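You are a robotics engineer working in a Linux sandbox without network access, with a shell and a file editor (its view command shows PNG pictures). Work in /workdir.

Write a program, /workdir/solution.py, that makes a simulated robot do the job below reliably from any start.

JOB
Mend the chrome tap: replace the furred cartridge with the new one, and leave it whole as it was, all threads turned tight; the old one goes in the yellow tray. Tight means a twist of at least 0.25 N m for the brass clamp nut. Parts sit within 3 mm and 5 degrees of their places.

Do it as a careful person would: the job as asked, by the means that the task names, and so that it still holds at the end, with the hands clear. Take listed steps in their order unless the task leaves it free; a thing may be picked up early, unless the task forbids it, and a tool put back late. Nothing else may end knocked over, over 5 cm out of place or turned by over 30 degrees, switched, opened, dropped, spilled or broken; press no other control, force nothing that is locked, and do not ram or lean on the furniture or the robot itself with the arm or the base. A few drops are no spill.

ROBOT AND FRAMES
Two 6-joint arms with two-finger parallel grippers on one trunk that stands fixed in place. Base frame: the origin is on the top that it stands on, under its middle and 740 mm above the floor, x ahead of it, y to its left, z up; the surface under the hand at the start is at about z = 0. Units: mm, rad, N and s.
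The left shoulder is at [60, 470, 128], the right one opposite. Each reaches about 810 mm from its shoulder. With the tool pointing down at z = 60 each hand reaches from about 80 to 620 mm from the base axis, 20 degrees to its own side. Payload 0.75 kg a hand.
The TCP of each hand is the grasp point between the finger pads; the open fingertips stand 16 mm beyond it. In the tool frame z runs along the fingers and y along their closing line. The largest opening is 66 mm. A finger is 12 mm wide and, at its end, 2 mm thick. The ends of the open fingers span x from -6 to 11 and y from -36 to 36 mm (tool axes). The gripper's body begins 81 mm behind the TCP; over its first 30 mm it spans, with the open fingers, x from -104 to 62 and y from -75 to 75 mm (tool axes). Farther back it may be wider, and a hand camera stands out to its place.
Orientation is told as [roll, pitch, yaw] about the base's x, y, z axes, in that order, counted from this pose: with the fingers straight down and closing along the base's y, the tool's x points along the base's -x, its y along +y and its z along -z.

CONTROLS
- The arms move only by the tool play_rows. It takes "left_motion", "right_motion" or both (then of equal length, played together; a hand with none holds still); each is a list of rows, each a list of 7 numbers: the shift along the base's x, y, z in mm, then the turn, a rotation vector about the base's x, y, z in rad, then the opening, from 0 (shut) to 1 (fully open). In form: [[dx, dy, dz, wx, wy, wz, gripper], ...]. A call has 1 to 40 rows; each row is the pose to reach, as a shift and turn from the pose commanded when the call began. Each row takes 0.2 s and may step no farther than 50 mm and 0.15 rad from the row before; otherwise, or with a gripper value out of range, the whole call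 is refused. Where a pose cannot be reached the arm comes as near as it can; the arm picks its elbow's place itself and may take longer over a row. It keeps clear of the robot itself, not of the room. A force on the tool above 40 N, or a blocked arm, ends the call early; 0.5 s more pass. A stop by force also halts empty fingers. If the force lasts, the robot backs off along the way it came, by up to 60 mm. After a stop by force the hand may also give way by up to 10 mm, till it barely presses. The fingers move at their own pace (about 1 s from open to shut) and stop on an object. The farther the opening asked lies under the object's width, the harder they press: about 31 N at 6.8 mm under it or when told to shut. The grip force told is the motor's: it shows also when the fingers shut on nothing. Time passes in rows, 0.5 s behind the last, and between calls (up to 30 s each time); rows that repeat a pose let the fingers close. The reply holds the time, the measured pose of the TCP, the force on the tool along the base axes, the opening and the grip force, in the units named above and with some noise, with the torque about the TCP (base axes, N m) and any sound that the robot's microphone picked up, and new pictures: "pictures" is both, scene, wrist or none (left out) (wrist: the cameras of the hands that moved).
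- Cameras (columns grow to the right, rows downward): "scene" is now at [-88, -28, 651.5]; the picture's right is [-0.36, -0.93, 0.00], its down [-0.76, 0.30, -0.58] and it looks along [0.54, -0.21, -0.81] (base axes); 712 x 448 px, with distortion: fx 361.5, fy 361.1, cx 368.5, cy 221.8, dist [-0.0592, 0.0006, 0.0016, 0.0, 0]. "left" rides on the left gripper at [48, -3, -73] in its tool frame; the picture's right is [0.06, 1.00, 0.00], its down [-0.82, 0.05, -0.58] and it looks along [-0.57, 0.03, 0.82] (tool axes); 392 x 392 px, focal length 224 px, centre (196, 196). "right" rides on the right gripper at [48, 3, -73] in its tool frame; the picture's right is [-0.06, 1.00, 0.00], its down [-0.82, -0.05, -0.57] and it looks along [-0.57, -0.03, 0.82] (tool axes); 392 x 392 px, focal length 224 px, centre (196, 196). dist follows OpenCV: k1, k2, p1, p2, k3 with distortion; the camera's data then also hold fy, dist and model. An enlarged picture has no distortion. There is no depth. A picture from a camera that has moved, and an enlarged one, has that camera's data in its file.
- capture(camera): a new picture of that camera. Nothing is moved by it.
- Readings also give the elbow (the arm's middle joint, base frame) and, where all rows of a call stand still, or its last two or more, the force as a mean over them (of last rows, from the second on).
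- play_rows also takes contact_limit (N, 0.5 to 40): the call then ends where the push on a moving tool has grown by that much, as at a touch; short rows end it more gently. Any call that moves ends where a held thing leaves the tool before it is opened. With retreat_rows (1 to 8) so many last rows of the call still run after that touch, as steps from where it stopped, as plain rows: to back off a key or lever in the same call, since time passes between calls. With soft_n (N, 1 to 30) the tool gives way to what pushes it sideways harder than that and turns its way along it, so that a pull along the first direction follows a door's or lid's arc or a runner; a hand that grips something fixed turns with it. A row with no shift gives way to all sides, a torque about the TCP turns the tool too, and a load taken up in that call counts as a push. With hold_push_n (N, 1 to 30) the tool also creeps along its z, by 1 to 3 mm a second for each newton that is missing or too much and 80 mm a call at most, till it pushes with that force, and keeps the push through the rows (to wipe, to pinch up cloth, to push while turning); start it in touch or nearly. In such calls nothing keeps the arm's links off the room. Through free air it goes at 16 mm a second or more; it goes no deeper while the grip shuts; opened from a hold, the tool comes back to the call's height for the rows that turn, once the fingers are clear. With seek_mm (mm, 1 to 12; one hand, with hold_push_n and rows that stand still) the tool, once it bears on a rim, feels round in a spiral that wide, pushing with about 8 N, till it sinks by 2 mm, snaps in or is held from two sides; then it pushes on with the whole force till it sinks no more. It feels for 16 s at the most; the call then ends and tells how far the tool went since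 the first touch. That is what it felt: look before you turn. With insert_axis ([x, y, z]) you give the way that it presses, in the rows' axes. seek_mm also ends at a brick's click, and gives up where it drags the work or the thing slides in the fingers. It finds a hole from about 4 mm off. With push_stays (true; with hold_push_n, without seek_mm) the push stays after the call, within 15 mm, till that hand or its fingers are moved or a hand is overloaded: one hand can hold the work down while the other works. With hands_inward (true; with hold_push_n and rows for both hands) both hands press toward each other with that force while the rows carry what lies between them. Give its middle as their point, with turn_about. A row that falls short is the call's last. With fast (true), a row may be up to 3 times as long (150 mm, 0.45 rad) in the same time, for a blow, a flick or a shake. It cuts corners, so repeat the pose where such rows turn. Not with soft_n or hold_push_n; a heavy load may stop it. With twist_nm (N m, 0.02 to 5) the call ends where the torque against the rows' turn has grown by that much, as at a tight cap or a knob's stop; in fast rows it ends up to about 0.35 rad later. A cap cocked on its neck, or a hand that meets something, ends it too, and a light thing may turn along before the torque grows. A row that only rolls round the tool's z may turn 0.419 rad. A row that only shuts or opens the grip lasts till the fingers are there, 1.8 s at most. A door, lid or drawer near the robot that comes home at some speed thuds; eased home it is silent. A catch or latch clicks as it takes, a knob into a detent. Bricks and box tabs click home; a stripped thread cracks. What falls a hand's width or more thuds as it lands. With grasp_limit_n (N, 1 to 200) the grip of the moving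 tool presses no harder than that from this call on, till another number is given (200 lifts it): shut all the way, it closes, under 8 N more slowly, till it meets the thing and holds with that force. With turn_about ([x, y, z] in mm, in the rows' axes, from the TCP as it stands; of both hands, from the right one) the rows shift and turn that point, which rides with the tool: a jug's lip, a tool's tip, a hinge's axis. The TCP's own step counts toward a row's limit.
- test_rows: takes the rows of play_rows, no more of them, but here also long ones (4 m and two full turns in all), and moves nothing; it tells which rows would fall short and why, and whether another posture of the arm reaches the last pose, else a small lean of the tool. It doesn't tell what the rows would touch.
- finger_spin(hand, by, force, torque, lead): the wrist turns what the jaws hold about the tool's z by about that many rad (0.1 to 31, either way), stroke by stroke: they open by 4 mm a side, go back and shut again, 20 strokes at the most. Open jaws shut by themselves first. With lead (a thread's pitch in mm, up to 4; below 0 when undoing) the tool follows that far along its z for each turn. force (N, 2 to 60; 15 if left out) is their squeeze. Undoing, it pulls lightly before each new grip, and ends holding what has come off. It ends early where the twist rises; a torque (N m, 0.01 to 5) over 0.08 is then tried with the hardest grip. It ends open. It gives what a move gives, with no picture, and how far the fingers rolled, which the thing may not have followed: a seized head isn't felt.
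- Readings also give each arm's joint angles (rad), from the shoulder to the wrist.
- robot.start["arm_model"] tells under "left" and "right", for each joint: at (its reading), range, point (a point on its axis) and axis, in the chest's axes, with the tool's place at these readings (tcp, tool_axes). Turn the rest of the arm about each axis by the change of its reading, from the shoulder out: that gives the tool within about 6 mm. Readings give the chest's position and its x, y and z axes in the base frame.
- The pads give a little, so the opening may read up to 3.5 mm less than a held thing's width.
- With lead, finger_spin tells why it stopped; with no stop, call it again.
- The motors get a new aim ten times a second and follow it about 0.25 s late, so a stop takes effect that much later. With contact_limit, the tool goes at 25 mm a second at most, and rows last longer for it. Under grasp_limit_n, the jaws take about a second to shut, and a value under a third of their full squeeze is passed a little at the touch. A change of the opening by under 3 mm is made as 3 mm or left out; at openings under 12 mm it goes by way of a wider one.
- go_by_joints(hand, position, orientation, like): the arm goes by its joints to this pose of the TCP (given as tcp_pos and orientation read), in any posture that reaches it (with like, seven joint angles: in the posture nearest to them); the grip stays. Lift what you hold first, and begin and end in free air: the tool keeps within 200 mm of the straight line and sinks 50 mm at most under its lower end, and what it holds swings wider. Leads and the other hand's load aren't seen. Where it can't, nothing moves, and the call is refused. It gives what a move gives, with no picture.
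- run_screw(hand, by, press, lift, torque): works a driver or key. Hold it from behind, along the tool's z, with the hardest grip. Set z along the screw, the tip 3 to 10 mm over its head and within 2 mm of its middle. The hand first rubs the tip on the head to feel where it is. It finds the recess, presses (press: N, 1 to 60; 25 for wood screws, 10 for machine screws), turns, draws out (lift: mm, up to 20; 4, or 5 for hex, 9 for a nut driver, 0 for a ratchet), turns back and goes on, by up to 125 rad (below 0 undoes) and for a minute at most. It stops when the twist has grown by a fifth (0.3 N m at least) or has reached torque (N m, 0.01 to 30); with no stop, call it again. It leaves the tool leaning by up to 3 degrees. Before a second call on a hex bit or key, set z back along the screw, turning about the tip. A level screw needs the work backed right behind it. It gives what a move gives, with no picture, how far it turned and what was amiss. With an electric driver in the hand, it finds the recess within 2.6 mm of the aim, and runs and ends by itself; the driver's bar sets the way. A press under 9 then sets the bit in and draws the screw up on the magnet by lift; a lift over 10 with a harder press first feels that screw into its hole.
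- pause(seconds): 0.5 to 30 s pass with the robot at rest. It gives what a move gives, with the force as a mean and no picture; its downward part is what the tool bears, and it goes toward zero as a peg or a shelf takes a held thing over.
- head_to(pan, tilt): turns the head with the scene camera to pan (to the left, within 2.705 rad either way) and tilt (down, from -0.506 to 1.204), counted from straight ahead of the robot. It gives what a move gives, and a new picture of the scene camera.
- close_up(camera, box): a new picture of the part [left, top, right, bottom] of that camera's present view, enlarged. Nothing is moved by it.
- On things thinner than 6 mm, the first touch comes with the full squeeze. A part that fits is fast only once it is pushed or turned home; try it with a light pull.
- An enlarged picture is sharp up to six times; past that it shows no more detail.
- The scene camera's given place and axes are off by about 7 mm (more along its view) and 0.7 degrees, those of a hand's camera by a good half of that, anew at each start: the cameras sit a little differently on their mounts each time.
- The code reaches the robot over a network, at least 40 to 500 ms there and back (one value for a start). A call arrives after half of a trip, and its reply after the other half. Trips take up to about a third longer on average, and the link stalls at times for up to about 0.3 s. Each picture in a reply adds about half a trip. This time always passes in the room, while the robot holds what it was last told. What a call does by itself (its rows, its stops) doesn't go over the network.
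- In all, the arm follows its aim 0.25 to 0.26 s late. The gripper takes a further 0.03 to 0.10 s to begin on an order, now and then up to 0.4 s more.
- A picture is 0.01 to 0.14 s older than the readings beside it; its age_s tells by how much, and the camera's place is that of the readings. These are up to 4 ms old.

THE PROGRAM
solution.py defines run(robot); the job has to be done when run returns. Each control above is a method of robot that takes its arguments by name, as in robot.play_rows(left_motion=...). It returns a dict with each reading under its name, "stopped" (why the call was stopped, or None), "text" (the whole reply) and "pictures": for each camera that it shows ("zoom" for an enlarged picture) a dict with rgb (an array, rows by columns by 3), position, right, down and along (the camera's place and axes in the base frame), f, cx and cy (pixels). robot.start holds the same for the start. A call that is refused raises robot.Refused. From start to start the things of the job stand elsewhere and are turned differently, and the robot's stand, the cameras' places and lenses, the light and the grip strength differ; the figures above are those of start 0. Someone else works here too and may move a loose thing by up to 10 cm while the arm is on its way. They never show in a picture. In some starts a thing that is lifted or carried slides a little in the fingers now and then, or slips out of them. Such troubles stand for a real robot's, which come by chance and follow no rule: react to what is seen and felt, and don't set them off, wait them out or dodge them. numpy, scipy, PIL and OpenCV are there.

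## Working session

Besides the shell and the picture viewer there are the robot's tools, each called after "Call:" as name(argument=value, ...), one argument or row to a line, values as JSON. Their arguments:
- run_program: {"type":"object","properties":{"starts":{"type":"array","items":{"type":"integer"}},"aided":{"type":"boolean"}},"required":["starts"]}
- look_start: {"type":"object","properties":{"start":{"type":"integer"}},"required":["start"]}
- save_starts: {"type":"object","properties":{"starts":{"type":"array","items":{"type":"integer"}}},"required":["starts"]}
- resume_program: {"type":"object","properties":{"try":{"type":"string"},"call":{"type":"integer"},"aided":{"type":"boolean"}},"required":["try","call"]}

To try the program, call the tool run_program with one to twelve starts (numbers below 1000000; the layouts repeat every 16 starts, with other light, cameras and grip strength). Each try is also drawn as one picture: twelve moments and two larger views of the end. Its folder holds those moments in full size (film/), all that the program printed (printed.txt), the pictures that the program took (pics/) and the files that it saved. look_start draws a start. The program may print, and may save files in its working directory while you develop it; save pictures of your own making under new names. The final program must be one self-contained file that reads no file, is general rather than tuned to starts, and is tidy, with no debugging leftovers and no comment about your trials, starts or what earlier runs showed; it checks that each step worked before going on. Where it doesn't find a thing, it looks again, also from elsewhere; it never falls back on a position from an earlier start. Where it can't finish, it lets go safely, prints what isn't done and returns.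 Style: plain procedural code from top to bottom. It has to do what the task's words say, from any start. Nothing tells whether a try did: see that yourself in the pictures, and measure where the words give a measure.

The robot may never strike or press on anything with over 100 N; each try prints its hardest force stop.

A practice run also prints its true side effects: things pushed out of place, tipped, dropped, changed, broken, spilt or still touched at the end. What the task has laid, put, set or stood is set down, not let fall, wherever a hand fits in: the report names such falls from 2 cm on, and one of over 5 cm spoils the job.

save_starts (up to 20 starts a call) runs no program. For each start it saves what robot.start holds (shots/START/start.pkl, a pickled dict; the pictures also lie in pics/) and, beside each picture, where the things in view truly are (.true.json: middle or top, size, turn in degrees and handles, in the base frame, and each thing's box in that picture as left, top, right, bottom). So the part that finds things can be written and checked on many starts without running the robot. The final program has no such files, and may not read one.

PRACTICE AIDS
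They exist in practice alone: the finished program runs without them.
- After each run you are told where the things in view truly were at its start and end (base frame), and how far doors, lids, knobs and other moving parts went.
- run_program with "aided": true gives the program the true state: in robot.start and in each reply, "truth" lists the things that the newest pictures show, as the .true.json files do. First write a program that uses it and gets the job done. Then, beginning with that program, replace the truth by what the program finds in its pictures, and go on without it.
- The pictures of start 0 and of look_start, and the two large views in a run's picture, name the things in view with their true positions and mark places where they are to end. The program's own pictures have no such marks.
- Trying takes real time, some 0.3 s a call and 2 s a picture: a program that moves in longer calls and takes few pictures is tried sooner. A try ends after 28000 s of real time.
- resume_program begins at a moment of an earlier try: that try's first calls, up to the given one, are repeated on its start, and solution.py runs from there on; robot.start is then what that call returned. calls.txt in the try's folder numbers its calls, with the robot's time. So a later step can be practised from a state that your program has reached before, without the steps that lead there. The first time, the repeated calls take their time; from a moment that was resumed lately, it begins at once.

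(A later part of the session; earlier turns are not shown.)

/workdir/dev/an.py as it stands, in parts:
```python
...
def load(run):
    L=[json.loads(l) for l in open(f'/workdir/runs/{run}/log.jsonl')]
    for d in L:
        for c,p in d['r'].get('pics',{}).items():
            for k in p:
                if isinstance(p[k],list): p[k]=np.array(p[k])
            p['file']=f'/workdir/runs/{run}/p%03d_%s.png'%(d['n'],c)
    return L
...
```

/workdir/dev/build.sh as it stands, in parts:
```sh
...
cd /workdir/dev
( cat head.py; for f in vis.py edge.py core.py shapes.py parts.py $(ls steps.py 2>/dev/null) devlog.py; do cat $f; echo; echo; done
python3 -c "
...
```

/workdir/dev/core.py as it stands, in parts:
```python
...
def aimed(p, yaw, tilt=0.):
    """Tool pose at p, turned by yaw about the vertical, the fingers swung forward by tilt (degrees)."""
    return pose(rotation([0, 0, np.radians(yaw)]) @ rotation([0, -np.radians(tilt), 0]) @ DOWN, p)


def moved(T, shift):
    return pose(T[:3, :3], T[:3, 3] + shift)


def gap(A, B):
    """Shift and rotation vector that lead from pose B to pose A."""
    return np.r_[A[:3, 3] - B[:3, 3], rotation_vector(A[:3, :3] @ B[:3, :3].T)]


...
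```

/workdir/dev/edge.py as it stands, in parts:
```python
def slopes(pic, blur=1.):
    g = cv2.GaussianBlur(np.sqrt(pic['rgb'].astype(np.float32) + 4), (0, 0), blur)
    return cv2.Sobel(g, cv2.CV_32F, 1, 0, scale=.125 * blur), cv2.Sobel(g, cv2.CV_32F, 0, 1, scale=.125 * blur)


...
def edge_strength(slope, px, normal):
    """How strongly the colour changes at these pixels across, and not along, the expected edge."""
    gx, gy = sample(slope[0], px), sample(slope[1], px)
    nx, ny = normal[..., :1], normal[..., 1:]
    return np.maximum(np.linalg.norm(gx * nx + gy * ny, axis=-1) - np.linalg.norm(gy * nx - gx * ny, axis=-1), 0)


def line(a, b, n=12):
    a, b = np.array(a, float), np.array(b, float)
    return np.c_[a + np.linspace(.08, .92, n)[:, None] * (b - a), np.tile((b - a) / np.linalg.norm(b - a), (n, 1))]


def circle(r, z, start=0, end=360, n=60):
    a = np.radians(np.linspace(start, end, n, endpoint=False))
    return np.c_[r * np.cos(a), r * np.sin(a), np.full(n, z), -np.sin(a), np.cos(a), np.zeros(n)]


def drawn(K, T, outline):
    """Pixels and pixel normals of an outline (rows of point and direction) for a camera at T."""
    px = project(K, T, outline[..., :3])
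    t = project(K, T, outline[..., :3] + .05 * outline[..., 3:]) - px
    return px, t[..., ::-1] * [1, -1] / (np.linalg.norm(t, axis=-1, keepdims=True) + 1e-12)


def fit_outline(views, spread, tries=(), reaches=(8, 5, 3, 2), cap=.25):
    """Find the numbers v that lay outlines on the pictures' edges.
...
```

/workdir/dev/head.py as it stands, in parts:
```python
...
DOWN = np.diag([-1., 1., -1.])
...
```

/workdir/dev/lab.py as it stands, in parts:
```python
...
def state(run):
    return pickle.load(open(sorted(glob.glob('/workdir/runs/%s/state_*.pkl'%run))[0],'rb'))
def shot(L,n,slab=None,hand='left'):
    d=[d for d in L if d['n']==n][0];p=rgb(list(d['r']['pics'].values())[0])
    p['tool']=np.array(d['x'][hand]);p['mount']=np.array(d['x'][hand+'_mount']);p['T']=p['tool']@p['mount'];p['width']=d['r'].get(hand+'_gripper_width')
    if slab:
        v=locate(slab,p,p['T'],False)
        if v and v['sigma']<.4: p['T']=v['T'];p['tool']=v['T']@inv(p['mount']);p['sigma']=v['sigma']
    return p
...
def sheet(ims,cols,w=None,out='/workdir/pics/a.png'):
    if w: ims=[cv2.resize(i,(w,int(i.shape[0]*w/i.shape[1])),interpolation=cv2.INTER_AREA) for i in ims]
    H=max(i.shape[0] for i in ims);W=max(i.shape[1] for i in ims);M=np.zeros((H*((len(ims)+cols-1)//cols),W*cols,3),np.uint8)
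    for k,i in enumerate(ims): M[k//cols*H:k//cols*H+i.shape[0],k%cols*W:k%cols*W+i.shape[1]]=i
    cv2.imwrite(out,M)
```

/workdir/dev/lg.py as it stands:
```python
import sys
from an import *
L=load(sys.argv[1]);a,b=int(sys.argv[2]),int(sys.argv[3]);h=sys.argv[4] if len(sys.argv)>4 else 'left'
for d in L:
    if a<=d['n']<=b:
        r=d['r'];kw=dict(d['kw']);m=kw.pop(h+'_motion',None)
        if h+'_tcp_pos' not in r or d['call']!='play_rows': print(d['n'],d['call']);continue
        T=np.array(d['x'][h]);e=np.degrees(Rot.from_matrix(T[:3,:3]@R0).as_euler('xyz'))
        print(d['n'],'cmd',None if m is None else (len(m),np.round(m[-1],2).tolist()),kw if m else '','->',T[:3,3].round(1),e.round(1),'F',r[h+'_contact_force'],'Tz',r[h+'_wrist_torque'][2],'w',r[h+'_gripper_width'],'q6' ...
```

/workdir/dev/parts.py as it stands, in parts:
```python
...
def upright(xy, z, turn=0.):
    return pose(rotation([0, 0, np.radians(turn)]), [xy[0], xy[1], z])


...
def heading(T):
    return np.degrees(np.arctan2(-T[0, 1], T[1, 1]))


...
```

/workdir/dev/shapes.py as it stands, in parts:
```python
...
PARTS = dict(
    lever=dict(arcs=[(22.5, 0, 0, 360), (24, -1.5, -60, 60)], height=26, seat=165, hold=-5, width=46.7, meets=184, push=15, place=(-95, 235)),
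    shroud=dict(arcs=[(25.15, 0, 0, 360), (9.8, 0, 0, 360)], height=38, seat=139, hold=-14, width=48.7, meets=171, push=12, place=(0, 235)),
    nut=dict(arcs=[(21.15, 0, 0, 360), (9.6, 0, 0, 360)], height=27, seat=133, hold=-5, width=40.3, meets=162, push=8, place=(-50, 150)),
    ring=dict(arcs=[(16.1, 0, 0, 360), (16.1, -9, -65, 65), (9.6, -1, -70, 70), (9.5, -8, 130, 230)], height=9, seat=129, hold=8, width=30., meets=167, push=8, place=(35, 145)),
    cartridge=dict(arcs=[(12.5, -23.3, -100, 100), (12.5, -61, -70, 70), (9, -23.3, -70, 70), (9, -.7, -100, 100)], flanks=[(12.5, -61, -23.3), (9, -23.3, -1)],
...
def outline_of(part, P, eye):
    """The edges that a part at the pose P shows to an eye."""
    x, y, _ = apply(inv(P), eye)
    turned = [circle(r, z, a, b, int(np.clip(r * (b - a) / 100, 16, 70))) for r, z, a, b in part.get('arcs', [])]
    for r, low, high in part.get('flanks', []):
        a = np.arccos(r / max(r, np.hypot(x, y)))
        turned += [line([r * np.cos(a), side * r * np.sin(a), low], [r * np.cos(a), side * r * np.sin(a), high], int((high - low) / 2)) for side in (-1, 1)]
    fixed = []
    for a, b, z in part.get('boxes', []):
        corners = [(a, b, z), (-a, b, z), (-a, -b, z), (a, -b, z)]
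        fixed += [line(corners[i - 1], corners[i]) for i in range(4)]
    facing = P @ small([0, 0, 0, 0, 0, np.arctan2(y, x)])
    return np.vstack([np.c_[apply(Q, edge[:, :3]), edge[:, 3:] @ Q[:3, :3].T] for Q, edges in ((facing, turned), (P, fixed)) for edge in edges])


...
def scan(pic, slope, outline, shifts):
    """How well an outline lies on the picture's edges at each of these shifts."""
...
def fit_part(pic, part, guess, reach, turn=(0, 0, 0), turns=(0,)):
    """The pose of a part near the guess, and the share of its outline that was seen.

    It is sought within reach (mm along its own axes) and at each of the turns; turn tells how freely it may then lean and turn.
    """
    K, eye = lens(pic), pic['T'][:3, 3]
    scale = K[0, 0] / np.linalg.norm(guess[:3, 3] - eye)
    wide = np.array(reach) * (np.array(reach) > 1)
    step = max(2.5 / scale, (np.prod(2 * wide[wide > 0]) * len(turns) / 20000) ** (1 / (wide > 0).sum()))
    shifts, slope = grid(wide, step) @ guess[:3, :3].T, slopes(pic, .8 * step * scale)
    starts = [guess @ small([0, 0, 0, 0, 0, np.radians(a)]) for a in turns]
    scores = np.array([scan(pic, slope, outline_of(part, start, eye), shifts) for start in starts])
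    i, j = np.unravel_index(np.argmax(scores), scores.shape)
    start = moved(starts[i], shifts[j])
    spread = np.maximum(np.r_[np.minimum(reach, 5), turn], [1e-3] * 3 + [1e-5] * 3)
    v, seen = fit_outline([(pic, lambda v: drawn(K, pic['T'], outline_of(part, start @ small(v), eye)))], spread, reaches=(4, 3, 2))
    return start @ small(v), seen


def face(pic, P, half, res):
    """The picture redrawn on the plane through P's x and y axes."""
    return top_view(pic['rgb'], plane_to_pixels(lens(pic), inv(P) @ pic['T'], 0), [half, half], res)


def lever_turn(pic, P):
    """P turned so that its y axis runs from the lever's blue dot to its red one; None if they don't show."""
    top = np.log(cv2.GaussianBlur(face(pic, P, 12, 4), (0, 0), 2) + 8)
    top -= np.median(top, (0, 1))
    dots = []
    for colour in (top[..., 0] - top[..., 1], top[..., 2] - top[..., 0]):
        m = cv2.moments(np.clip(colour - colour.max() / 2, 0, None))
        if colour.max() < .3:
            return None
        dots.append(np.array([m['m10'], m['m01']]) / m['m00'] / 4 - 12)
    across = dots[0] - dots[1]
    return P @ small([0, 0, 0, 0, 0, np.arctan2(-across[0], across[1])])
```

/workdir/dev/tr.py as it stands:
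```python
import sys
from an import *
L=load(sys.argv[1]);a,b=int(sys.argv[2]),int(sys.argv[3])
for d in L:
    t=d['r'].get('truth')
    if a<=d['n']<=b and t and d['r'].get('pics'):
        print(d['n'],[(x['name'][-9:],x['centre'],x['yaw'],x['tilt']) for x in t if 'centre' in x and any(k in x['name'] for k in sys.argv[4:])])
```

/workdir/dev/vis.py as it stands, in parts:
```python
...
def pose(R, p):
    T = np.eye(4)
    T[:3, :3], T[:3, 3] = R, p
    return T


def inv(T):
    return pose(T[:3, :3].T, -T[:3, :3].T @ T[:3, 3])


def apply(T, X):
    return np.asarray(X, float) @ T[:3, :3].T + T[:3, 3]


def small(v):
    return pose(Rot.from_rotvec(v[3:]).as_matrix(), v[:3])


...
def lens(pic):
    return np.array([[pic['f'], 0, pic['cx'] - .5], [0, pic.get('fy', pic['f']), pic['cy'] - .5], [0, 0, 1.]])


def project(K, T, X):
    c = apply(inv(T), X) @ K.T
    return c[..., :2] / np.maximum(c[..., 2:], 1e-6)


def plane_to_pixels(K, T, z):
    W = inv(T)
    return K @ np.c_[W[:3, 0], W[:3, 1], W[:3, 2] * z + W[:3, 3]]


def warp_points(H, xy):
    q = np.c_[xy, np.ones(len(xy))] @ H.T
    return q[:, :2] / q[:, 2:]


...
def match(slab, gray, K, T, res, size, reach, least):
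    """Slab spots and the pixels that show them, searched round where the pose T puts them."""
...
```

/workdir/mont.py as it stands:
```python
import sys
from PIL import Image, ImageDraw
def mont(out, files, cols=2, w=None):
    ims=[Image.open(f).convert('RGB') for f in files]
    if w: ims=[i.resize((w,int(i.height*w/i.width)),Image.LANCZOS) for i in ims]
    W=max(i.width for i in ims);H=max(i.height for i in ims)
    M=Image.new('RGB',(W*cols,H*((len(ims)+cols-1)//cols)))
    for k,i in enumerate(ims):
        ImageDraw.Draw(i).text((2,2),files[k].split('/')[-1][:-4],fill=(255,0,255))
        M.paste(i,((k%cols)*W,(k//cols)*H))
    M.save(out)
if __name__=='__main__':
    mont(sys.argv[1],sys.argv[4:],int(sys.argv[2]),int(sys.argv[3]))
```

```bash
cd /workdir; python3 - <<'E'
import cv2,glob
im=cv2.imread('runs/026_start5/film/11_583s.png');print(im.shape)
import os
print(os.listdir('runs/026_start5/pics')[:10])
E
ls runs/026_start5/*scene* runs/026_start5/p00*; ls runs/005_start2 | head -40 | tr '\n' ' '
```

```text
(400, 640, 3)
['176_zoom.json', '277_zoom.json', '316_zoom.json', '393_zoom.json', '190_zoom.png', '157_zoom.json', '007_zoom.json', '165_zoom.json', '080_zoom.png', '443_zoom.png']
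runs/026_start5/p000_left.png
runs/026_start5/p000_right.png
runs/026_start5/p000_scene.png
runs/026_start5/p000_scene.png
runs/026_start5/p003_scene.png
runs/026_start5/p003_scene.png
runs/026_start5/p004_zoom.png
runs/026_start5/p007_zoom.png
runs/026_start5/p009_zoom.png
calls.txt film film.png log.jsonl p000_left.png p000_right.png p000_scene.png p002_scene.png p006_left.png p009_left.png p012_left.png p015_left.png p018_left.png p021_left.png p024_left.png p027_left.png p030_left.png p033_left.png p036_left.png p039_left.png p042_left.png p045_left.png p048_left.png p051_left.png p054_left.png p057_left.png p060_left.png p063_left.png p064_left.png p065_zoom.png p066_zoom.png p070_left.png p072_left.png p074_left.png p076_left.png p078_left.png p080_left.png p082_left.png p084_left.png p086_left.png 
```

View /workdir/pics/a.png

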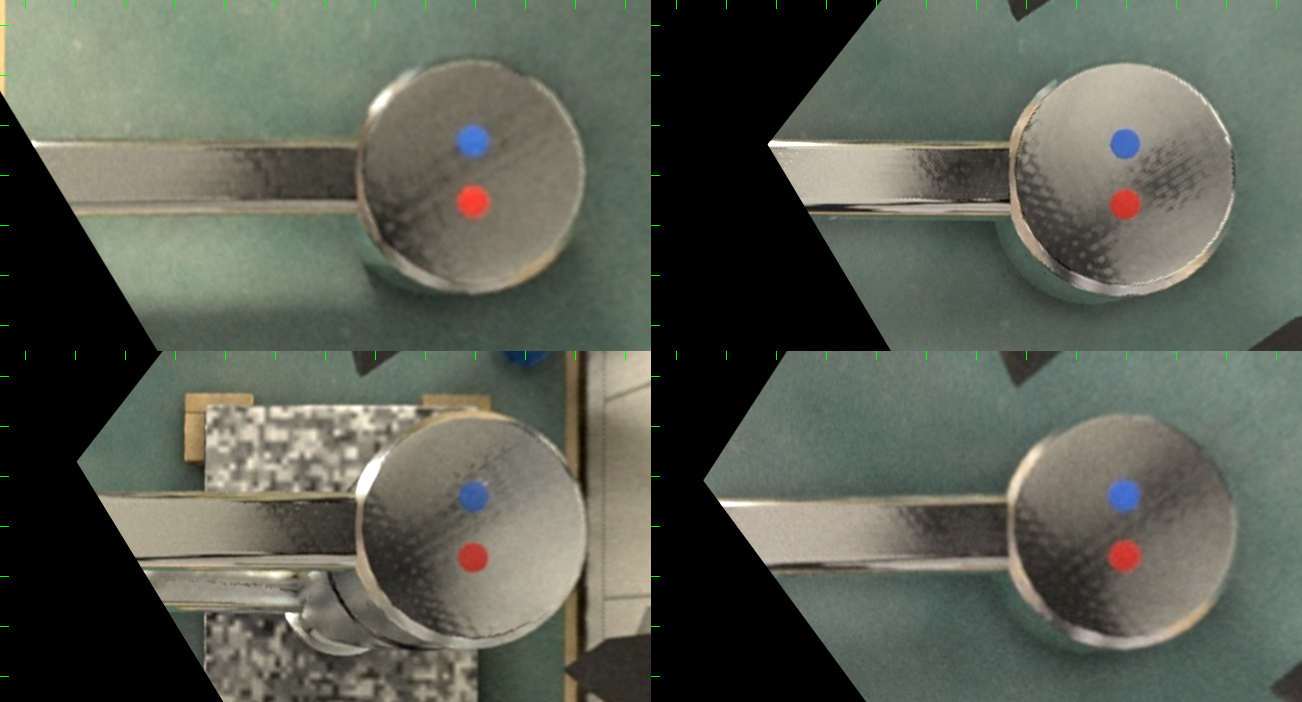

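```bash
cd /workdir/dev; python3 - <<'E'
from lab import *
ims=[]
def dots(pic,P):
    top=np.log(face(pic,P,16,4)+8);out=[]
    for colour in (top[...,0]-top[...,1],top[...,2]-top[...,0]):
        _,peak,_,at=cv2.minMaxLoc(cv2.GaussianBlur(colour,(0,0),6))
        y,x=np.mgrid[:129,:129];r=np.hypot(x-at[0],y-at[1])
        lo,hi=np.median(colour[(r>17)&(r<24)]),np.median(colour[r<8])
        m=cv2.moments((np.clip((colour-lo)/(hi-lo)*2-.5,0,1)*(r<18)).astype(np.float32))
        out.append([m['m10']/m['m00']/4-16,m['m01']/m['m00']/4-16,0])
    return project(lens(pic),pic['T'],apply(P,out))
for run,n,h in (('026_start5',394,(3.2,0,-6.7)),('026_start5',403,(3.2,0,-6.7)),('026_start2',379,(3.6,0,-5.4)),('026_start12',366,(3.8,0,-5.6)),('026_start12',370,(3.8,0,-5.6)),('026_start2',383,(3.6,0,-5.4))):
    L=load(run);p=shot(L,n);T=p['tool']
    H=inv(aimed([0,0,0],-35));H[:3,3]=h
    P=T@H;px=dots(p,P)
    sp=np.array([10,.3,10,.001,.001,.2])
    f=least_squares(lambda u:np.r_[(project(lens(p),p['T'],apply(T@moved(H@small([0,0,0,0,0,u[5]*sp[5]]),u[:3]*sp[:3]),[[0,6,0],[0,-6,0]]))-px).ravel()/.15,u],np.zeros(6))
    u=f.x*sp;P=T@moved(H@small([0,0,0,0,0,u[5]]),u[:3]);print(n,(inv(T)@P)[:3,3],heading(P),f.fun[:4])
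    top=np.clip(face(p,P,30,7)*1.5,0,255).astype(np.uint8)[:,:,::-1].copy()
    for q in circle(22.5,0)[:,:2]: cv2.circle(top,tuple(((q+30)*7).round().astype(int).tolist()),1,(0,255,0),-1)
    e=warp_points(np.linalg.inv(plane_to_pixels(lens(p),inv(P)@p['T'],0)),project(lens(p),inv(P)@p['T'],circle(24,-1.5)[:,:3]))
    for q in e: cv2.circle(top,tuple(((q+30)*7).round().astype(int).tolist()),1,(255,0,255),-1)
    ims.append(top)
sheet(ims,3)
E
```

```text
394 [ 4.943 -0.681 -7.27 ] -0.22882735740520568 [ 0.197 -0.042  0.063  0.059]
403 [ 5.535 -0.225 -8.008] 9.213895480856191 [ 0.055 -0.008  0.026  0.013]
379 [ 4.789  0.019 -7.116] 0.5594741718722024 [-0.007  0.    -0.002 -0.001]
366 [ 5.286 -0.227 -7.744] 0.3478904838900226 [ 0.006  0.051  0.101 -0.048]
370 [ 5.947 -0.612 -9.355] 0.7211940019286773 [ 0.023  0.112  0.262 -0.105]
383 [ 4.594  0.009 -7.223] 0.10648134980885084 [-0.006  0.002  0.003 -0.002]
```

View /workdir/pics/a.png

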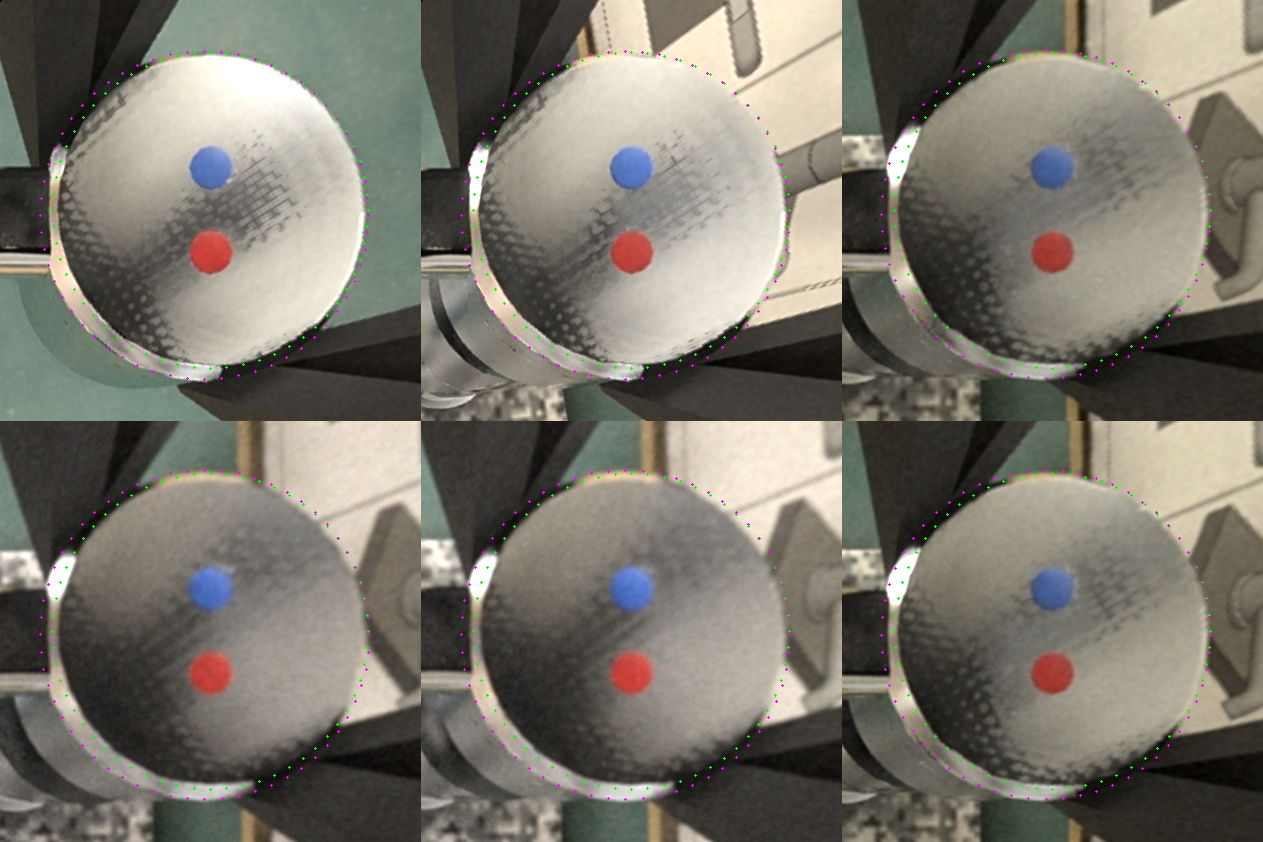

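```bash
cd /workdir/dev; cat > t30.py <<'E'
from lab import *
import re
def dots(pic,P):
    top=np.log(face(pic,P,16,4)+8);out=[]
    for colour in (top[...,0]-top[...,1],top[...,2]-top[...,0]):
        _,peak,_,at=cv2.minMaxLoc(cv2.GaussianBlur(colour,(0,0),6))
        y,x=np.mgrid[:129,:129];r=np.hypot(x-at[0],y-at[1])
        lo,hi=np.median(colour[(r>17)&(r<24)]),np.median(colour[r<8])
        m=cv2.moments((np.clip((colour-lo)/(hi-lo)*2-.5,0,1)*(r<18)).astype(np.float32))
        out.append([m['m10']/m['m00']/4-16,m['m01']/m['m00']/4-16,0])
    return np.array(out)
prof=[]
for s in (2,5,7,12):
    run='026_start%d'%s;L=load(run);p=shot(L,48)
    f=sorted(glob.glob('/workdir/runs/%s/state_*.pkl'%run),key=lambda x:int(re.findall(r'(\d+)\.pkl',x)[0]))[7];ax=pickle.load(open(f,'rb'))['axis']
    for z in (165,166):
        d=dots(p,upright(ax,z));print(s,ax,z,'mid',d.mean(0)[:2],'sep',np.linalg.norm(d[0]-d[1]).round(2))
    P=upright(ax+dots(p,upright(ax,165)).mean(0)[:2],165);eye=apply(inv(P),p['T'][:3,3]);a0=np.arctan2(eye[1],eye[0])
    sl=slopes(p,.8);rs=np.arange(19,28,.1);rows=[]
    for a in np.radians(np.arange(0,360,10)):
        o=np.vstack([circle(r,0,np.degrees(a0+a)-5,np.degrees(a0+a)+5,5)[None] for r in rs]);o[...,:3]+=P[:3,3]
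        rows.append(np.minimum(edge_strength(sl,*drawn(lens(p),p['T'],o)),.8).mean(1))
    prof.append(cv2.resize((np.array(rows)*400).clip(0,255).astype(np.uint8),(270,360),interpolation=cv2.INTER_NEAREST))
    print(eye)
ims=[cv2.cvtColor(i,cv2.COLOR_GRAY2BGR) for i in prof]
for i in ims:
    for r in range(19,28): cv2.line(i,((r-19)*30,0),((r-19)*30,360 if r in(22,24) else 10),(0,255,0))
sheet(ims,4)
E
python3 t30.py
```

```text
2 [ 0.699 -0.172] 165 mid [-0.755  0.341] sep 12.13
2 [ 0.699 -0.172] 166 mid [-1.212  0.574] sep 12.01
[-44.876  22.934  98.495]
5 [ 0.699 -0.095] 165 mid [ 0.178 -0.526] sep 12.19
5 [ 0.699 -0.095] 166 mid [-0.184 -0.217] sep 12.06
[-33.964  28.857  93.544]
7 [ 0.919 -0.048] 165 mid [ 0.738 -0.382] sep 12.24
7 [ 0.919 -0.048] 166 mid [ 0.336 -0.156] sep 12.11
[-39.02   21.825  97.047]
12 [0.491 0.017] 165 mid [-0.144  0.202] sep 12.22
12 [0.491 0.017] 166 mid [-0.569  0.39 ] sep 12.11
[-44.966  19.956 105.715]
```

View /workdir/pics/a.png

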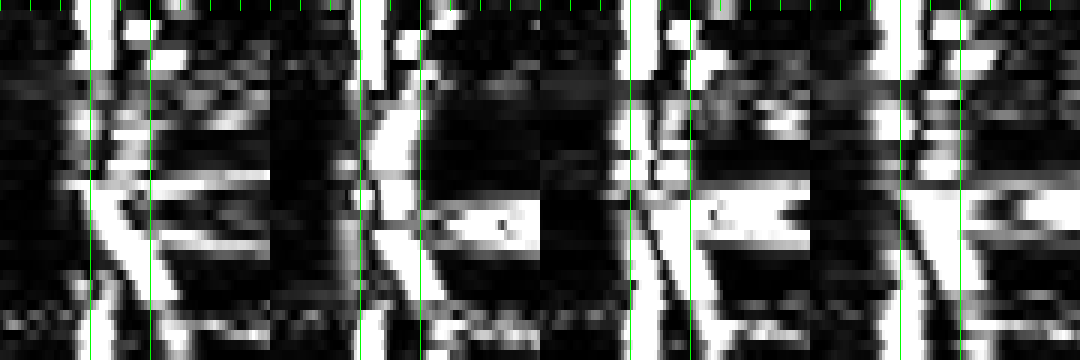

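```bash
cd /workdir/dev; python3 tr.py 026_start7 140 240 ring | grep -v '\[\]' | cut -c1-120; python3 lg.py 026_start7 228 233 | cut -c1-150; tail -12 ../runs/026_start7/dev.txt | head -3; for s in 2 5 7 12; do echo "## $s"; awk '/== turn_home/{exit} 1' ../runs/026_start$s/dev.txt | grep -E '!!|push|fit (tray|stem|socket|cartridge \([25])' | cut -c1-135; done; cd ..; python3 mont.py pics/a.png 2 560 runs/026_start7/p233_zoom.png runs/026_start7/p234_scene.png
```

```text
141 [('rust ring', [390.0, 41.0, 125.0], -42.0, 0)]
151 [('rust ring', [388.0, 41.0, 173.0], -42.0, 0)]
156 [('rust ring', [422.0, 186.0, 26.0], -42.0, 2)]
164 [('rust ring', [422.0, 187.0, 14.0], -43.0, 0)]
176 [('rust ring', [422.0, 187.0, 14.0], -43.0, 0)]
201 [('rust ring', [422.0, 187.0, 14.0], -43.0, 0)]
203 [('rust ring', [422.0, 187.0, 14.0], -43.0, 0)]
205 [('rust ring', [422.0, 187.0, 14.0], -43.0, 0)]
213 [('rust ring', [422.0, 187.0, 14.0], -43.0, 0)]
226 [('rust ring', [422.0, 187.0, 14.0], -43.0, 0)]
231 [('rust ring', [422.0, 187.0, 14.0], -43.0, 0)]
233 [('rust ring', [464.0, 249.0, 14.0], -59.0, 0)]
234 [('rust ring', [464.0, 249.0, 14.0], -59.0, 0)]
228 cmd (5, [-31.12, 40.05, 39.57, -0.02, -0.02, 0.01, 1.0]) {} -> [-23.7  35.6 219.4] [ -0.6  -0.5 -35.1] F [11.3, -16.0, 6.8] Tz 0.03 w 66.0 q6 0.31
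229 cmd (3, [-3.41, 72.12, -20.54, 0.02, -0.0, 0.01, 1.0]) {} -> [-28.8 109.4 203. ] [ -0.3  -0.1 -35.1] F [9.5, -10.7, 4.5] Tz -0.03 w 66.0 q6 0.216 
230 cmd (5, [65.64, 34.8, -94.19, 0.02, 0.01, 0.01, 1.0]) {} -> [ 34.8 144.9 119.3] [ -0.3   0.1 -35.2] F [1.6, -1.5, 3.6] Tz -0.05 w 66.0 q6 0.058 
231 close_up
232 cmd (5, [1.29, -1.11, -56.45, 0.01, -0.0, 0.01, 1.0]) {} -> [ 34.5 144.1  62.7] [  0.1   0.5 -35. ] F [1.3, -1.1, 5.3] Tz 0.0 w 66.0 q6 0.066 
233 close_up
231   fit ring (30, 30, 0) [ 32.9 145.5  18. ] lean [-0.  0.] seen 1.00 | T  [422, 187, 14] y-43 t0
233   fit ring (10, 10, 0) [ 25.7 136.4  18. ] lean [-0.  0.] seen 0.19 | T  [464, 249, 14] y-59 t0
233 Traceback (most recent call last):
## 2
45   fit tray (20, 20, 0) [-144.1 -208.7   39. ] lean [-0.  0.] seen 0.83 | T  [250, -175, 24] y-90 t0
53 !! heard: pop
60 push 3  p [-94.9 234.9  32.7] o [  0.7   1.3 -35.1] F [1.8, -1.6, 3.0] Tz 0.01 w 47.0 q6 0.07
74 !! heard: pop
85 push 3  p [  1.4 235.4  36. ] o [  0.   -0.2 -35.5] F [2.1, -0.7, 4.4] Tz -0.03 w 48.6 q6 -0.12
142 push 3  p [-51.9 152.6  38.7] o [ -0.3  -0.  -35.1] F [0.7, -0.8, 3.3] Tz -0.04 w 40.7 q6 0.14
164 push 3  p [ 36.2 145.8  25.3] o [ -0.2   1.6 -35.3] F [2.4, -0.8, 10.8] Tz 0.03 w 30.2 q6 0.02
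171   fit stem (5, 5, 5) [ -0.3  -0.8 145.9] lean [0. 0.] seen 0.95 | T new [485, -90, 49] y-7 t0 fur [390, 39, 118] y-89 t0
186   fit tray (20, 20, 0) [-138.4 -218.5   39. ] lean [-0.  0.] seen 0.54 | T  [250, -175, 24] y-90 t0
189 push 2  p [-144.5 -201.2   47.9] o [  0.3  32.5 110.4] F [-0.5, 2.2, 2.8] Tz -0.09 w 16.2 q6 -0.61
194   fit cartridge (25, 25, 0) [  95.4 -130.2   74.5] lean [-0.  0.] seen 0.96 | T new [485, -90, 49] y-7 t0 fur [262, -182, 26] y20 t
199   fit cartridge (5, 5, 0) [  94.8 -130.5   74.5] lean [-0. -0.] seen 0.94 | T new [485, -90, 49] y-7 t0 fur [262, -182, 26] y20 t90
205   fit socket (5, 5, 5) [  0.4  -0.5 115.1] lean [ 0. -0.] seen 0.69 | T  [344, 40, 62] y-90 t0
209 push 6  p [  2.3   2.  144.9] o [ -0.8 -27.2  57. ] F [5.4, 11.0, 9.3] Tz -0.05 w 16.5 q6 -0.01
## 5
45   fit tray (20, 20, 0) [-141.9 -216.8   39. ] lean [-0. -0.] seen 0.84 | T  [150, -225, 24] y-90 t0
52 !! heard: pop
59 push 3  p [-93.9 236.3  32.4] o [  0.5   1.4 -35.3] F [0.6, -0.9, 4.2] Tz -0.1 w 46.9 q6 0.45
72 !! heard: pop
83 push 3  p [  2.1 234.3  39.3] o [  0.2  -0.  -34.8] F [1.0, -1.2, 3.7] Tz -0.02 w 48.6 q6 0.21
132 push 3  p [-50.2 152.   33.7] o [ -0.1  -0.7 -34.8] F [1.4, -1.4, 3.7] Tz 0.02 w 40.1 q6 0.47
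154 push 3  p [ 40.3 142.3  25.7] o [  0.2   0.7 -35.2] F [0.5, 0.1, 8.4] Tz -0.02 w 30.3 q6 0.28
161   fit stem (5, 5, 5) [  0.6   0.7 143.8] lean [0. 0.] seen 0.84 | T new [370, -169, 49] y-136 t0 fur [290, -9, 118] y-90 t0
176   fit tray (20, 20, 0) [-137.3 -216.    39. ] lean [-0. -0.] seen 0.42 | T  [150, -225, 24] y-90 t0
179 push 2  p [-142.5 -203.    49.9] o [  0.   31.6 110.3] F [-0.4, 2.3, 3.7] Tz -0.11 w 16.3 q6 -0.31
184   fit cartridge (25, 25, 0) [  79.8 -160.6   74.5] lean [0. 0.] seen 0.81 | T new [370, -169, 49] y-136 t0 fur [142, -236, 26] y-15
189   fit cartridge (5, 5, 0) [  80.1 -160.7   74.5] lean [-0. -0.] seen 0.92 | T new [370, -169, 49] y-136 t0 fur [142, -236, 26] y-15
197   fit socket (5, 5, 5) [  0.8  -0.3 114.1] lean [ 0. -0.] seen 0.60 | T  [244, -9, 62] y-90 t0
202 push 6  p [  2.1   3.9 145.3] o [ -0.1 -28.1  63.1] F [0.1, -0.9, 7.7] Tz 0.06 w 16.7 q6 0.09
## 7
45   fit tray (20, 20, 0) [-141.1 -212.4   39. ] lean [0. 0.] seen 0.77 | T  [250, -175, 24] y-90 t0
55 !! heard: pop
62 push 3  p [-93.4 235.1  31.4] o [  0.4   3.1 -37.1] F [2.4, -0.2, 3.6] Tz -0.07 w 46.9 q6 0.06
77 !! heard: pop
88 push 3  p [  3.9 232.2  39.6] o [ -0.6  -0.6 -35.2] F [0.2, -0.7, 4.1] Tz 0.04 w 48.6 q6 -0.08
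135 push 3  p [-52.5 152.7  32.6] o [  0.6   0.5 -35.1] F [1.0, -1.1, 5.0] Tz 0.01 w 40.3 q6 0.19
157 push 3  p [ 35.1 143.8  25.2] o [  0.1   1.9 -35.3] F [-1.8, 1.5, 11.0] Tz -0.04 w 30.6 q6 0.06
164   fit stem (5, 5, 5) [  0.2   0.4 146.2] lean [0. 0.] seen 0.90 | T new [358, -104, 49] y-118 t0 fur [390, 41, 118] y-89 t0
181   fit tray (20, 20, 0) [-139.8 -217.3   39. ] lean [-0.  0.] seen 0.56 | T  [250, -175, 24] y-90 t0
184 push 2  p [-144.7 -201.8   47.9] o [  0.4  31.2 109.7] F [0.5, 1.4, 3.2] Tz -0.08 w 16.3 q6 -0.59
189   fit cartridge (25, 25, 0) [ -31.9 -146.4   74.5] lean [0. 0.] seen 0.96 | T new [358, -104, 49] y-118 t0 fur [245, -186, 26] y-16
195   fit cartridge (5, 5, 0) [ -31.9 -146.5   74.5] lean [-0. -0.] seen 0.95 | T new [358, -104, 49] y-118 t0 fur [245, -186, 26] y-16
201   fit socket (5, 5, 5) [  1.1  -0.5 117.7] lean [0. 0.] seen 0.67 | T  [343, 41, 62] y-90 t0
204 push 6  p [  1.7   2.7 143.7] o [ -0.5 -28.5  56.7] F [6.8, 9.4, 9.0] Tz 0.02 w 16.5 q6 0.01
## 12
45   fit tray (20, 20, 0) [-137.4 -211.    39. ] lean [-0.  0.] seen 0.97 | T  [150, -175, 24] y-90 t0
53 !! heard: pop
60 push 3  p [-93.6 235.4  37.5] o [  1.2   0.6 -35.8] F [1.0, -0.7, 3.7] Tz 0.07 w 46.5 q6 0.41
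73 !! heard: pop
84 push 3  p [  0.8 235.2  38.2] o [ -0.1  -0.3 -35. ] F [1.4, -0.4, 3.7] Tz 0.08 w 48.8 q6 0.12
133 push 3  p [-49.7 151.6  33.2] o [  0.2  -0.3 -34.9] F [0.3, -0.3, 3.1] Tz 0.06 w 40.2 q6 0.43
156 push 3  p [ 37.6 144.5  28.8] o [  1.    1.  -35.4] F [1.4, -1.7, 8.3] Tz -0.03 w 30.0 q6 0.25
163   fit stem (5, 5, 5) [ -0.8   0.8 143.7] lean [0. 0.] seen 0.92 | T new [358, -132, 49] y-4 t0 fur [290, 41, 118] y-89 t0
178   fit tray (20, 20, 0) [-137.3 -215.5   39. ] lean [-0.  0.] seen 0.49 | T  [150, -175, 24] y-90 t0
181 push 2  p [-142.  -202.6   45.9] o [  0.2  32.7 109.6] F [0.2, 0.0, 3.1] Tz -0.08 w 16.2 q6 -0.35
186   fit cartridge (25, 25, 0) [  66.6 -174.9   74.5] lean [-0.  0.] seen 0.87 | T new [358, -132, 49] y-4 t0 fur [154, -185, 26] y19 
191   fit cartridge (5, 5, 0) [  66.7 -174.6   74.5] lean [-0.  0.] seen 0.85 | T new [358, -132, 49] y-4 t0 fur [154, -185, 26] y19 t9
197   fit socket (5, 5, 5) [  0.6   0.  114.3] lean [0. 0.] seen 0.67 | T  [244, 41, 62] y-90 t0
202 push 6  p [  0.3   3.1 145.8] o [ -1.  -29.5  67.8] F [4.3, 5.0, 9.2] Tz 0.04 w 16.5 q6 -0.02
```

View /workdir/pics/a.png

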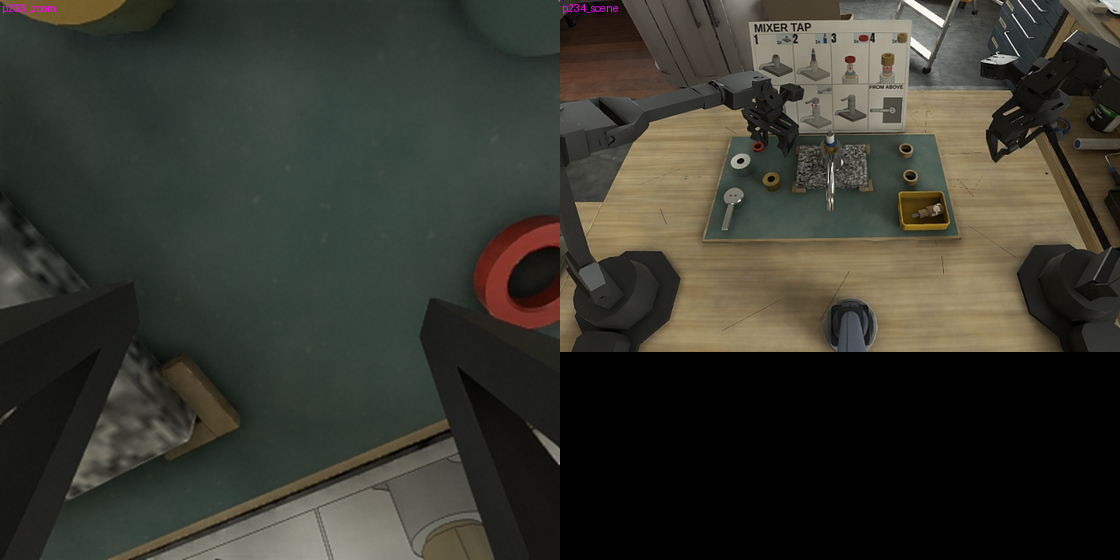

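```bash
cd /workdir/dev; python3 - <<'E'
s=open('shapes.py').read()
s=s.replace("arcs=[(22.5, 0, 0, 360), (24, -1.5, -60, 60)]","arcs=[(22, 0, -60, 60), (24, -2, 0, 360)], dots=[-6.08, 6.08]")
s=s.replace("    fixed = []\n","    fixed = [circle(3, 0, n=20) + [0, y, 0, 0, 0, 0] for y in part.get('dots', [])]\n")
a=s.index("    starts = [guess @");b=s.index("def face(")
s=s[:a]+'''    scores = np.array([scan(pic, slope, outline_of(part, turned(guess, a), eye), shifts) for a in turns])
    i, j = np.unravel_index(np.argmax(scores), scores.shape)

    def placed(v):
        return turned(moved(guess, shifts[j]) @ small(np.r_[v[:5], 0]), turns[i] + np.degrees(v[5]))
    spread = np.maximum(np.r_[np.minimum(reach, 5), turn], [1e-3] * 3 + [1e-5] * 3)
    v, seen = fit_outline([(pic, lambda v: drawn(K, pic['T'], outline_of(part, placed(v), eye)))], spread, reaches=(4, 3, 2))
    return placed(v), seen


'''+s[b:]
s=s[:s.index("def lever_turn")].rstrip()+'\n'
s=s.replace("    turned = [circle(r","    round_edges = [circle(r").replace("        turned += [line","        round_edges += [line").replace("((facing, turned),","((facing, round_edges),")
open('shapes.py','w').write(s)
s=open('core.py').read()
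s=s.replace("def gap(A, B):",'''def turned(T, angle):
    """T turned about its own z axis (degrees)."""
    return T @ small([0, 0, 0, 0, 0, np.radians(angle)])


def gap(A, B):''')
open('core.py','w').write(s)
E
cat > t31.py <<'E'
from lab import *
import re,time
for s in (2,5,7,12):
    run='026_start%d'%s;L=load(run);step=None
    for l in open('/workdir/runs/%s/dev.txt'%run):
        m=re.match(r'(\d+) +fit (\w+) \((\d+), (\d+), (\d+)\) \[([^\]]*)\].*seen (\S+)(.*)',l)
        if not m: continue
        n,name,reach=int(m[1]),m[2],tuple(map(int,m.group(3,4,5)));xyz=np.array(m[6].split(),float)
        if name=='lever' and reach[0]!=12:
            p=shot(L,n);T=p['tool']
            if reach==(10,2,10):
                H=pose(DOWN,[3.5,0,-5.5]);P,seen=fit_part(p,PARTS['lever'],T@H,reach,(.02,.1,.1),[35])
                print(s,n,'held',(inv(T)@P)[:3,3].round(1),'lean',np.degrees(P[:2,2]).round(1),'yaw %.1f'%heading(P),P[:3,3].round(1),round(seen,2),m[8])
            else:
                P,seen=fit_part(p,PARTS['lever'],upright(xyz,35 if xyz[2]<50 else 165),reach,(0,0,.1),[0]);print(s,n,reach,P[:3,3].round(1),'yaw %.1f'%heading(P),round(seen,2),m[8])
E
python3 t31.py; cat > t32.py <<'E'
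from lab import *
import re,time
for s in (2,5,7,12):
    run='026_start%d'%s;L=load(run);o=[]
    for l in open('/workdir/runs/%s/dev.txt'%run):
        m=re.match(r'(\d+) +fit (\w+) \((\d+), (\d+), (\d+)\) \[([^\]]*)\].*seen (\S+)(.*)',l)
        if not m or int(m[3]) not in(25,30): continue
        n,name=int(m[1]),m[2];xyz=np.array(m[6].split(),float)
        p=shot(L,n,hand='right' if name=='cartridge' else 'left');z=30 if name=='cartridge' else xyz[2]
        top=np.log(face(p,upright(xyz,z),60,1)+8);ok=top.min(2)>np.log(9);c=top[...,[0,2]]-top[...,1:2]
        y,x=np.mgrid[-60:61,-60:61];r=np.hypot(x,y);lo,hi=dict(ring=(11,15),nut=(11,20),shroud=(11,24),lever=(11,21),cartridge=(0,9))[name]
        mat=np.median(c[ok&(r>30)],0);v=c[(r>=lo)&(r<hi)]
        print(s,name,'mat',mat.round(2),'part-mat',(np.median(v,0)-mat).round(2),'sd',v.std(0).round(2))
E
python3 t32.py
```

```text
2 48 (4, 4, 0) [ -0.1   0.3 165. ] yaw 0.0 0.88  | T  [357, 40, 152] y-90 t0
2 54 held [ 4.1  0.1 -7. ] lean [-1.   1.6] yaw 1.2 [  1.   -1.1 202.8] 0.88  | T  [358, 38, 188] y-89 t2
2 59 held [ 4.1  0.1 -6.9] lean [ 0.  -1.2] yaw 0.9 [-97.  236.7  50.8] 0.89  | T  [259, 276, 36] y-90 t1
2 367 (30, 30, 0) [-97. 237.  35.] yaw -0.4 0.85  | T  [258, 277, 22] y-91 t0
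2 369 (10, 10, 0) [-97.1 237.3  35. ] yaw -0.1 0.9  | T  [258, 277, 22] y-91 t0
2 375 held [ 4.6  0.  -6.8] lean [0.1 0.1] yaw -0.4 [-98.6 238.3  87. ] 0.85  | T  [257, 278, 73] y-91 t0
2 379 held [ 4.8  0.1 -7. ] lean [-0.1 -1.2] yaw 0.4 [ -2.3   0.4 194.7] 0.88  | T  [354, 41, 180] y-90 t1
2 383 held [ 4.7  0.1 -7. ] lean [ 0.  -0.7] yaw -0.3 [  0.7   2.1 188.7] 0.88  | T  [357, 43, 175] y-90 t1
5 48 (4, 4, 0) [  0.8  -0.5 165. ] yaw -0.0 0.88  | T  [257, -10, 152] y-90 t0
5 53 held [ 4.8  0.1 -7.8] lean [-0.9  1.1] yaw 0.7 [ -0.2   2.5 201.7] 0.93  | T  [257, -8, 188] y-89 t2
5 58 held [ 4.7  0.1 -7.6] lean [ 0.2 -0.9] yaw 0.2 [-97.2 239.5  50.4] 0.88  | T  [158, 230, 37] y-90 t1
5 384 (30, 30, 0) [-99.7 240.   35. ] yaw -0.7 0.87  | T  [158, 230, 22] y-90 t0
5 386 (10, 10, 0) [-99. 240.  35.] yaw -0.6 0.87  | T  [158, 230, 22] y-90 t0
5 394 held [ 2.4 -0.3 -6.8] lean [ 0.6 -0.3] yaw -0.4 [-99.8 239.8  84.6] 0.88  | T  [156, 230, 72] y-90 t0
5 398 held [ 2.7 -0.2 -7.2] lean [-1.3 -0.5] yaw 1.0 [ -2.9  -1.7 196.9] 0.89  | T  [251, -8, 183] y-89 t2
5 401 held [ 2.8 -0.1 -7.2] lean [-2.7 -0.7] yaw 8.9 [ -2.    1.9 189.2] 0.88  | T  [253, -9, 174] y-81 t3
5 403 held [ 2.9 -0.  -7.3] lean [-3.4  0.3] yaw 8.6 [ -4.2   1.7 193.1] 0.9  | T  [251, -9, 178] y-81 t4
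5 405 held [ 9.4 -0.3 -2. ] lean [-6.8  2.3] yaw 5.1 [-11.7   4.3 168.1] 0.52  | T  [251, -14, 150] y-79 t31
5 410 (2, 2, 8) [ -2.2   0.3 152.3] yaw 5.0 0.59  | T  [171, 107, 25] y41 t168
5 416 (2, 2, 8) [ -2.6  -1.7 155.3] yaw -5.9 0.56  | T  [171, 107, 25] y41 t168
7 48 (4, 4, 0) [  1.5  -0.1 165. ] yaw 0.1 0.87  | T  [357, 40, 152] y-90 t0
7 56 held [ 6.7  0.3 -6.9] lean [-0.3  0.6] yaw 1.8 [  0.7  -0.1 175.2] 0.9  | T  [357, 39, 162] y-90 t2
7 61 held [ 6.8  0.2 -6.9] lean [ 0.3 -0.4] yaw -0.6 [-97.5 239.7  50.1] 0.9  | T  [260, 280, 35] y-91 t0
12 48 (4, 4, 0) [  0.4   0.3 165. ] yaw 0.8 0.91  | T  [257, 40, 152] y-90 t0
12 54 held [ 4.1  0.1 -4.9] lean [0.6 1.5] yaw -0.3 [  0.6   1.9 186.6] 0.86  | T  [257, 42, 173] y-90 t1
12 59 held [ 4.9  0.2 -4.8] lean [-1.8 -0.8] yaw 4.7 [-97.5 238.1  50.9] 0.87  | T  [158, 275, 35] y-86 t2
12 352 (30, 30, 0) [-97.2 237.7  35. ] yaw 4.2 0.97  | T  [158, 275, 22] y-86 t0
12 354 (10, 10, 0) [-97.4 237.9  35. ] yaw 4.8 0.91  | T  [158, 275, 22] y-86 t0
12 362 held [ 4.7  0.  -6.7] lean [-0.1 -0.8] yaw 4.9 [-97.8 239.5  85.1] 0.88  | T  [158, 276, 72] y-85 t0
12 366 held [ 4.9 -0.1 -7.2] lean [ 0.4 -0.8] yaw 0.5 [ -0.6  -0.  196.1] 0.9  | T  [257, 40, 182] y-89 t1
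12 370 held [ 5.3 -0.2 -8.4] lean [-1.2 -1.2] yaw 1.5 [ -0.1   1.  187.1] 0.9  | T  [259, 41, 173] y-89 t3
12 372 held [ 4. -0. -8.] lean [0.6 0.4] yaw 1.0 [ -1.   -0.6 166.5] 0.86  | T  [257, 39, 153] y-88 t0
12 377 (2, 2, 8) [ -1.1  -0.4 167.7] yaw 3.2 0.9  | T  [257, 40, 153] y-88 t0
12 383 (2, 2, 8) [ -0.6  -0.8 166.3] yaw 3.1 0.91  | T  [258, 39, 152] y-88 t0
2 cartridge mat [ 0.04 -0.11] part-mat [-0.7  0.6] sd [0.28 0.22]
2 ring mat [-0.13 -0.14] part-mat [ 1.11 -0.17] sd [0.04 0.03]
2 nut mat [-0.12 -0.13] part-mat [ 0.36 -0.57] sd [0.02 0.05]
2 shroud mat [-0.12 -0.13] part-mat [0.16 0.01] sd [0.01 0.01]
2 lever mat [-0.12 -0.14] part-mat [0.16 0.02] sd [0.01 0.01]
5 cartridge mat [ 0.06 -0.11] part-mat [-0.59  0.59] sd [0.29 0.24]
5 ring mat [-0.12 -0.11] part-mat [ 1.11 -0.16] sd [0.04 0.03]
5 nut mat [-0.12 -0.1 ] part-mat [ 0.36 -0.56] sd [0.01 0.02]
5 shroud mat [-0.11 -0.1 ] part-mat [0.15 0.02] sd [0.01 0.01]
5 lever mat [-0.12 -0.1 ] part-mat [0.16 0.02] sd [0.01 0.01]
7 cartridge mat [-0.16 -0.07] part-mat [-0.48  0.6 ] sd [0.3  0.24]
7 ring mat [-0.17 -0.1 ] part-mat [ 1.14 -0.17] sd [0.03 0.02]
12 cartridge mat [-0.09 -0.09] part-mat [-0.44  0.58] sd [0.19 0.16]
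12 ring mat [-0.14 -0.08] part-mat [ 1.14 -0.18] sd [0.04 0.03]
12 nut mat [-0.13 -0.07] part-mat [ 0.38 -0.57] sd [0.02 0.04]
12 shroud mat [-0.12 -0.08] part-mat [ 0.17 -0.01] sd [0.02 0.02]
12 lever mat [-0.13 -0.08] part-mat [ 0.18 -0.01] sd [0.02 0.02]
```

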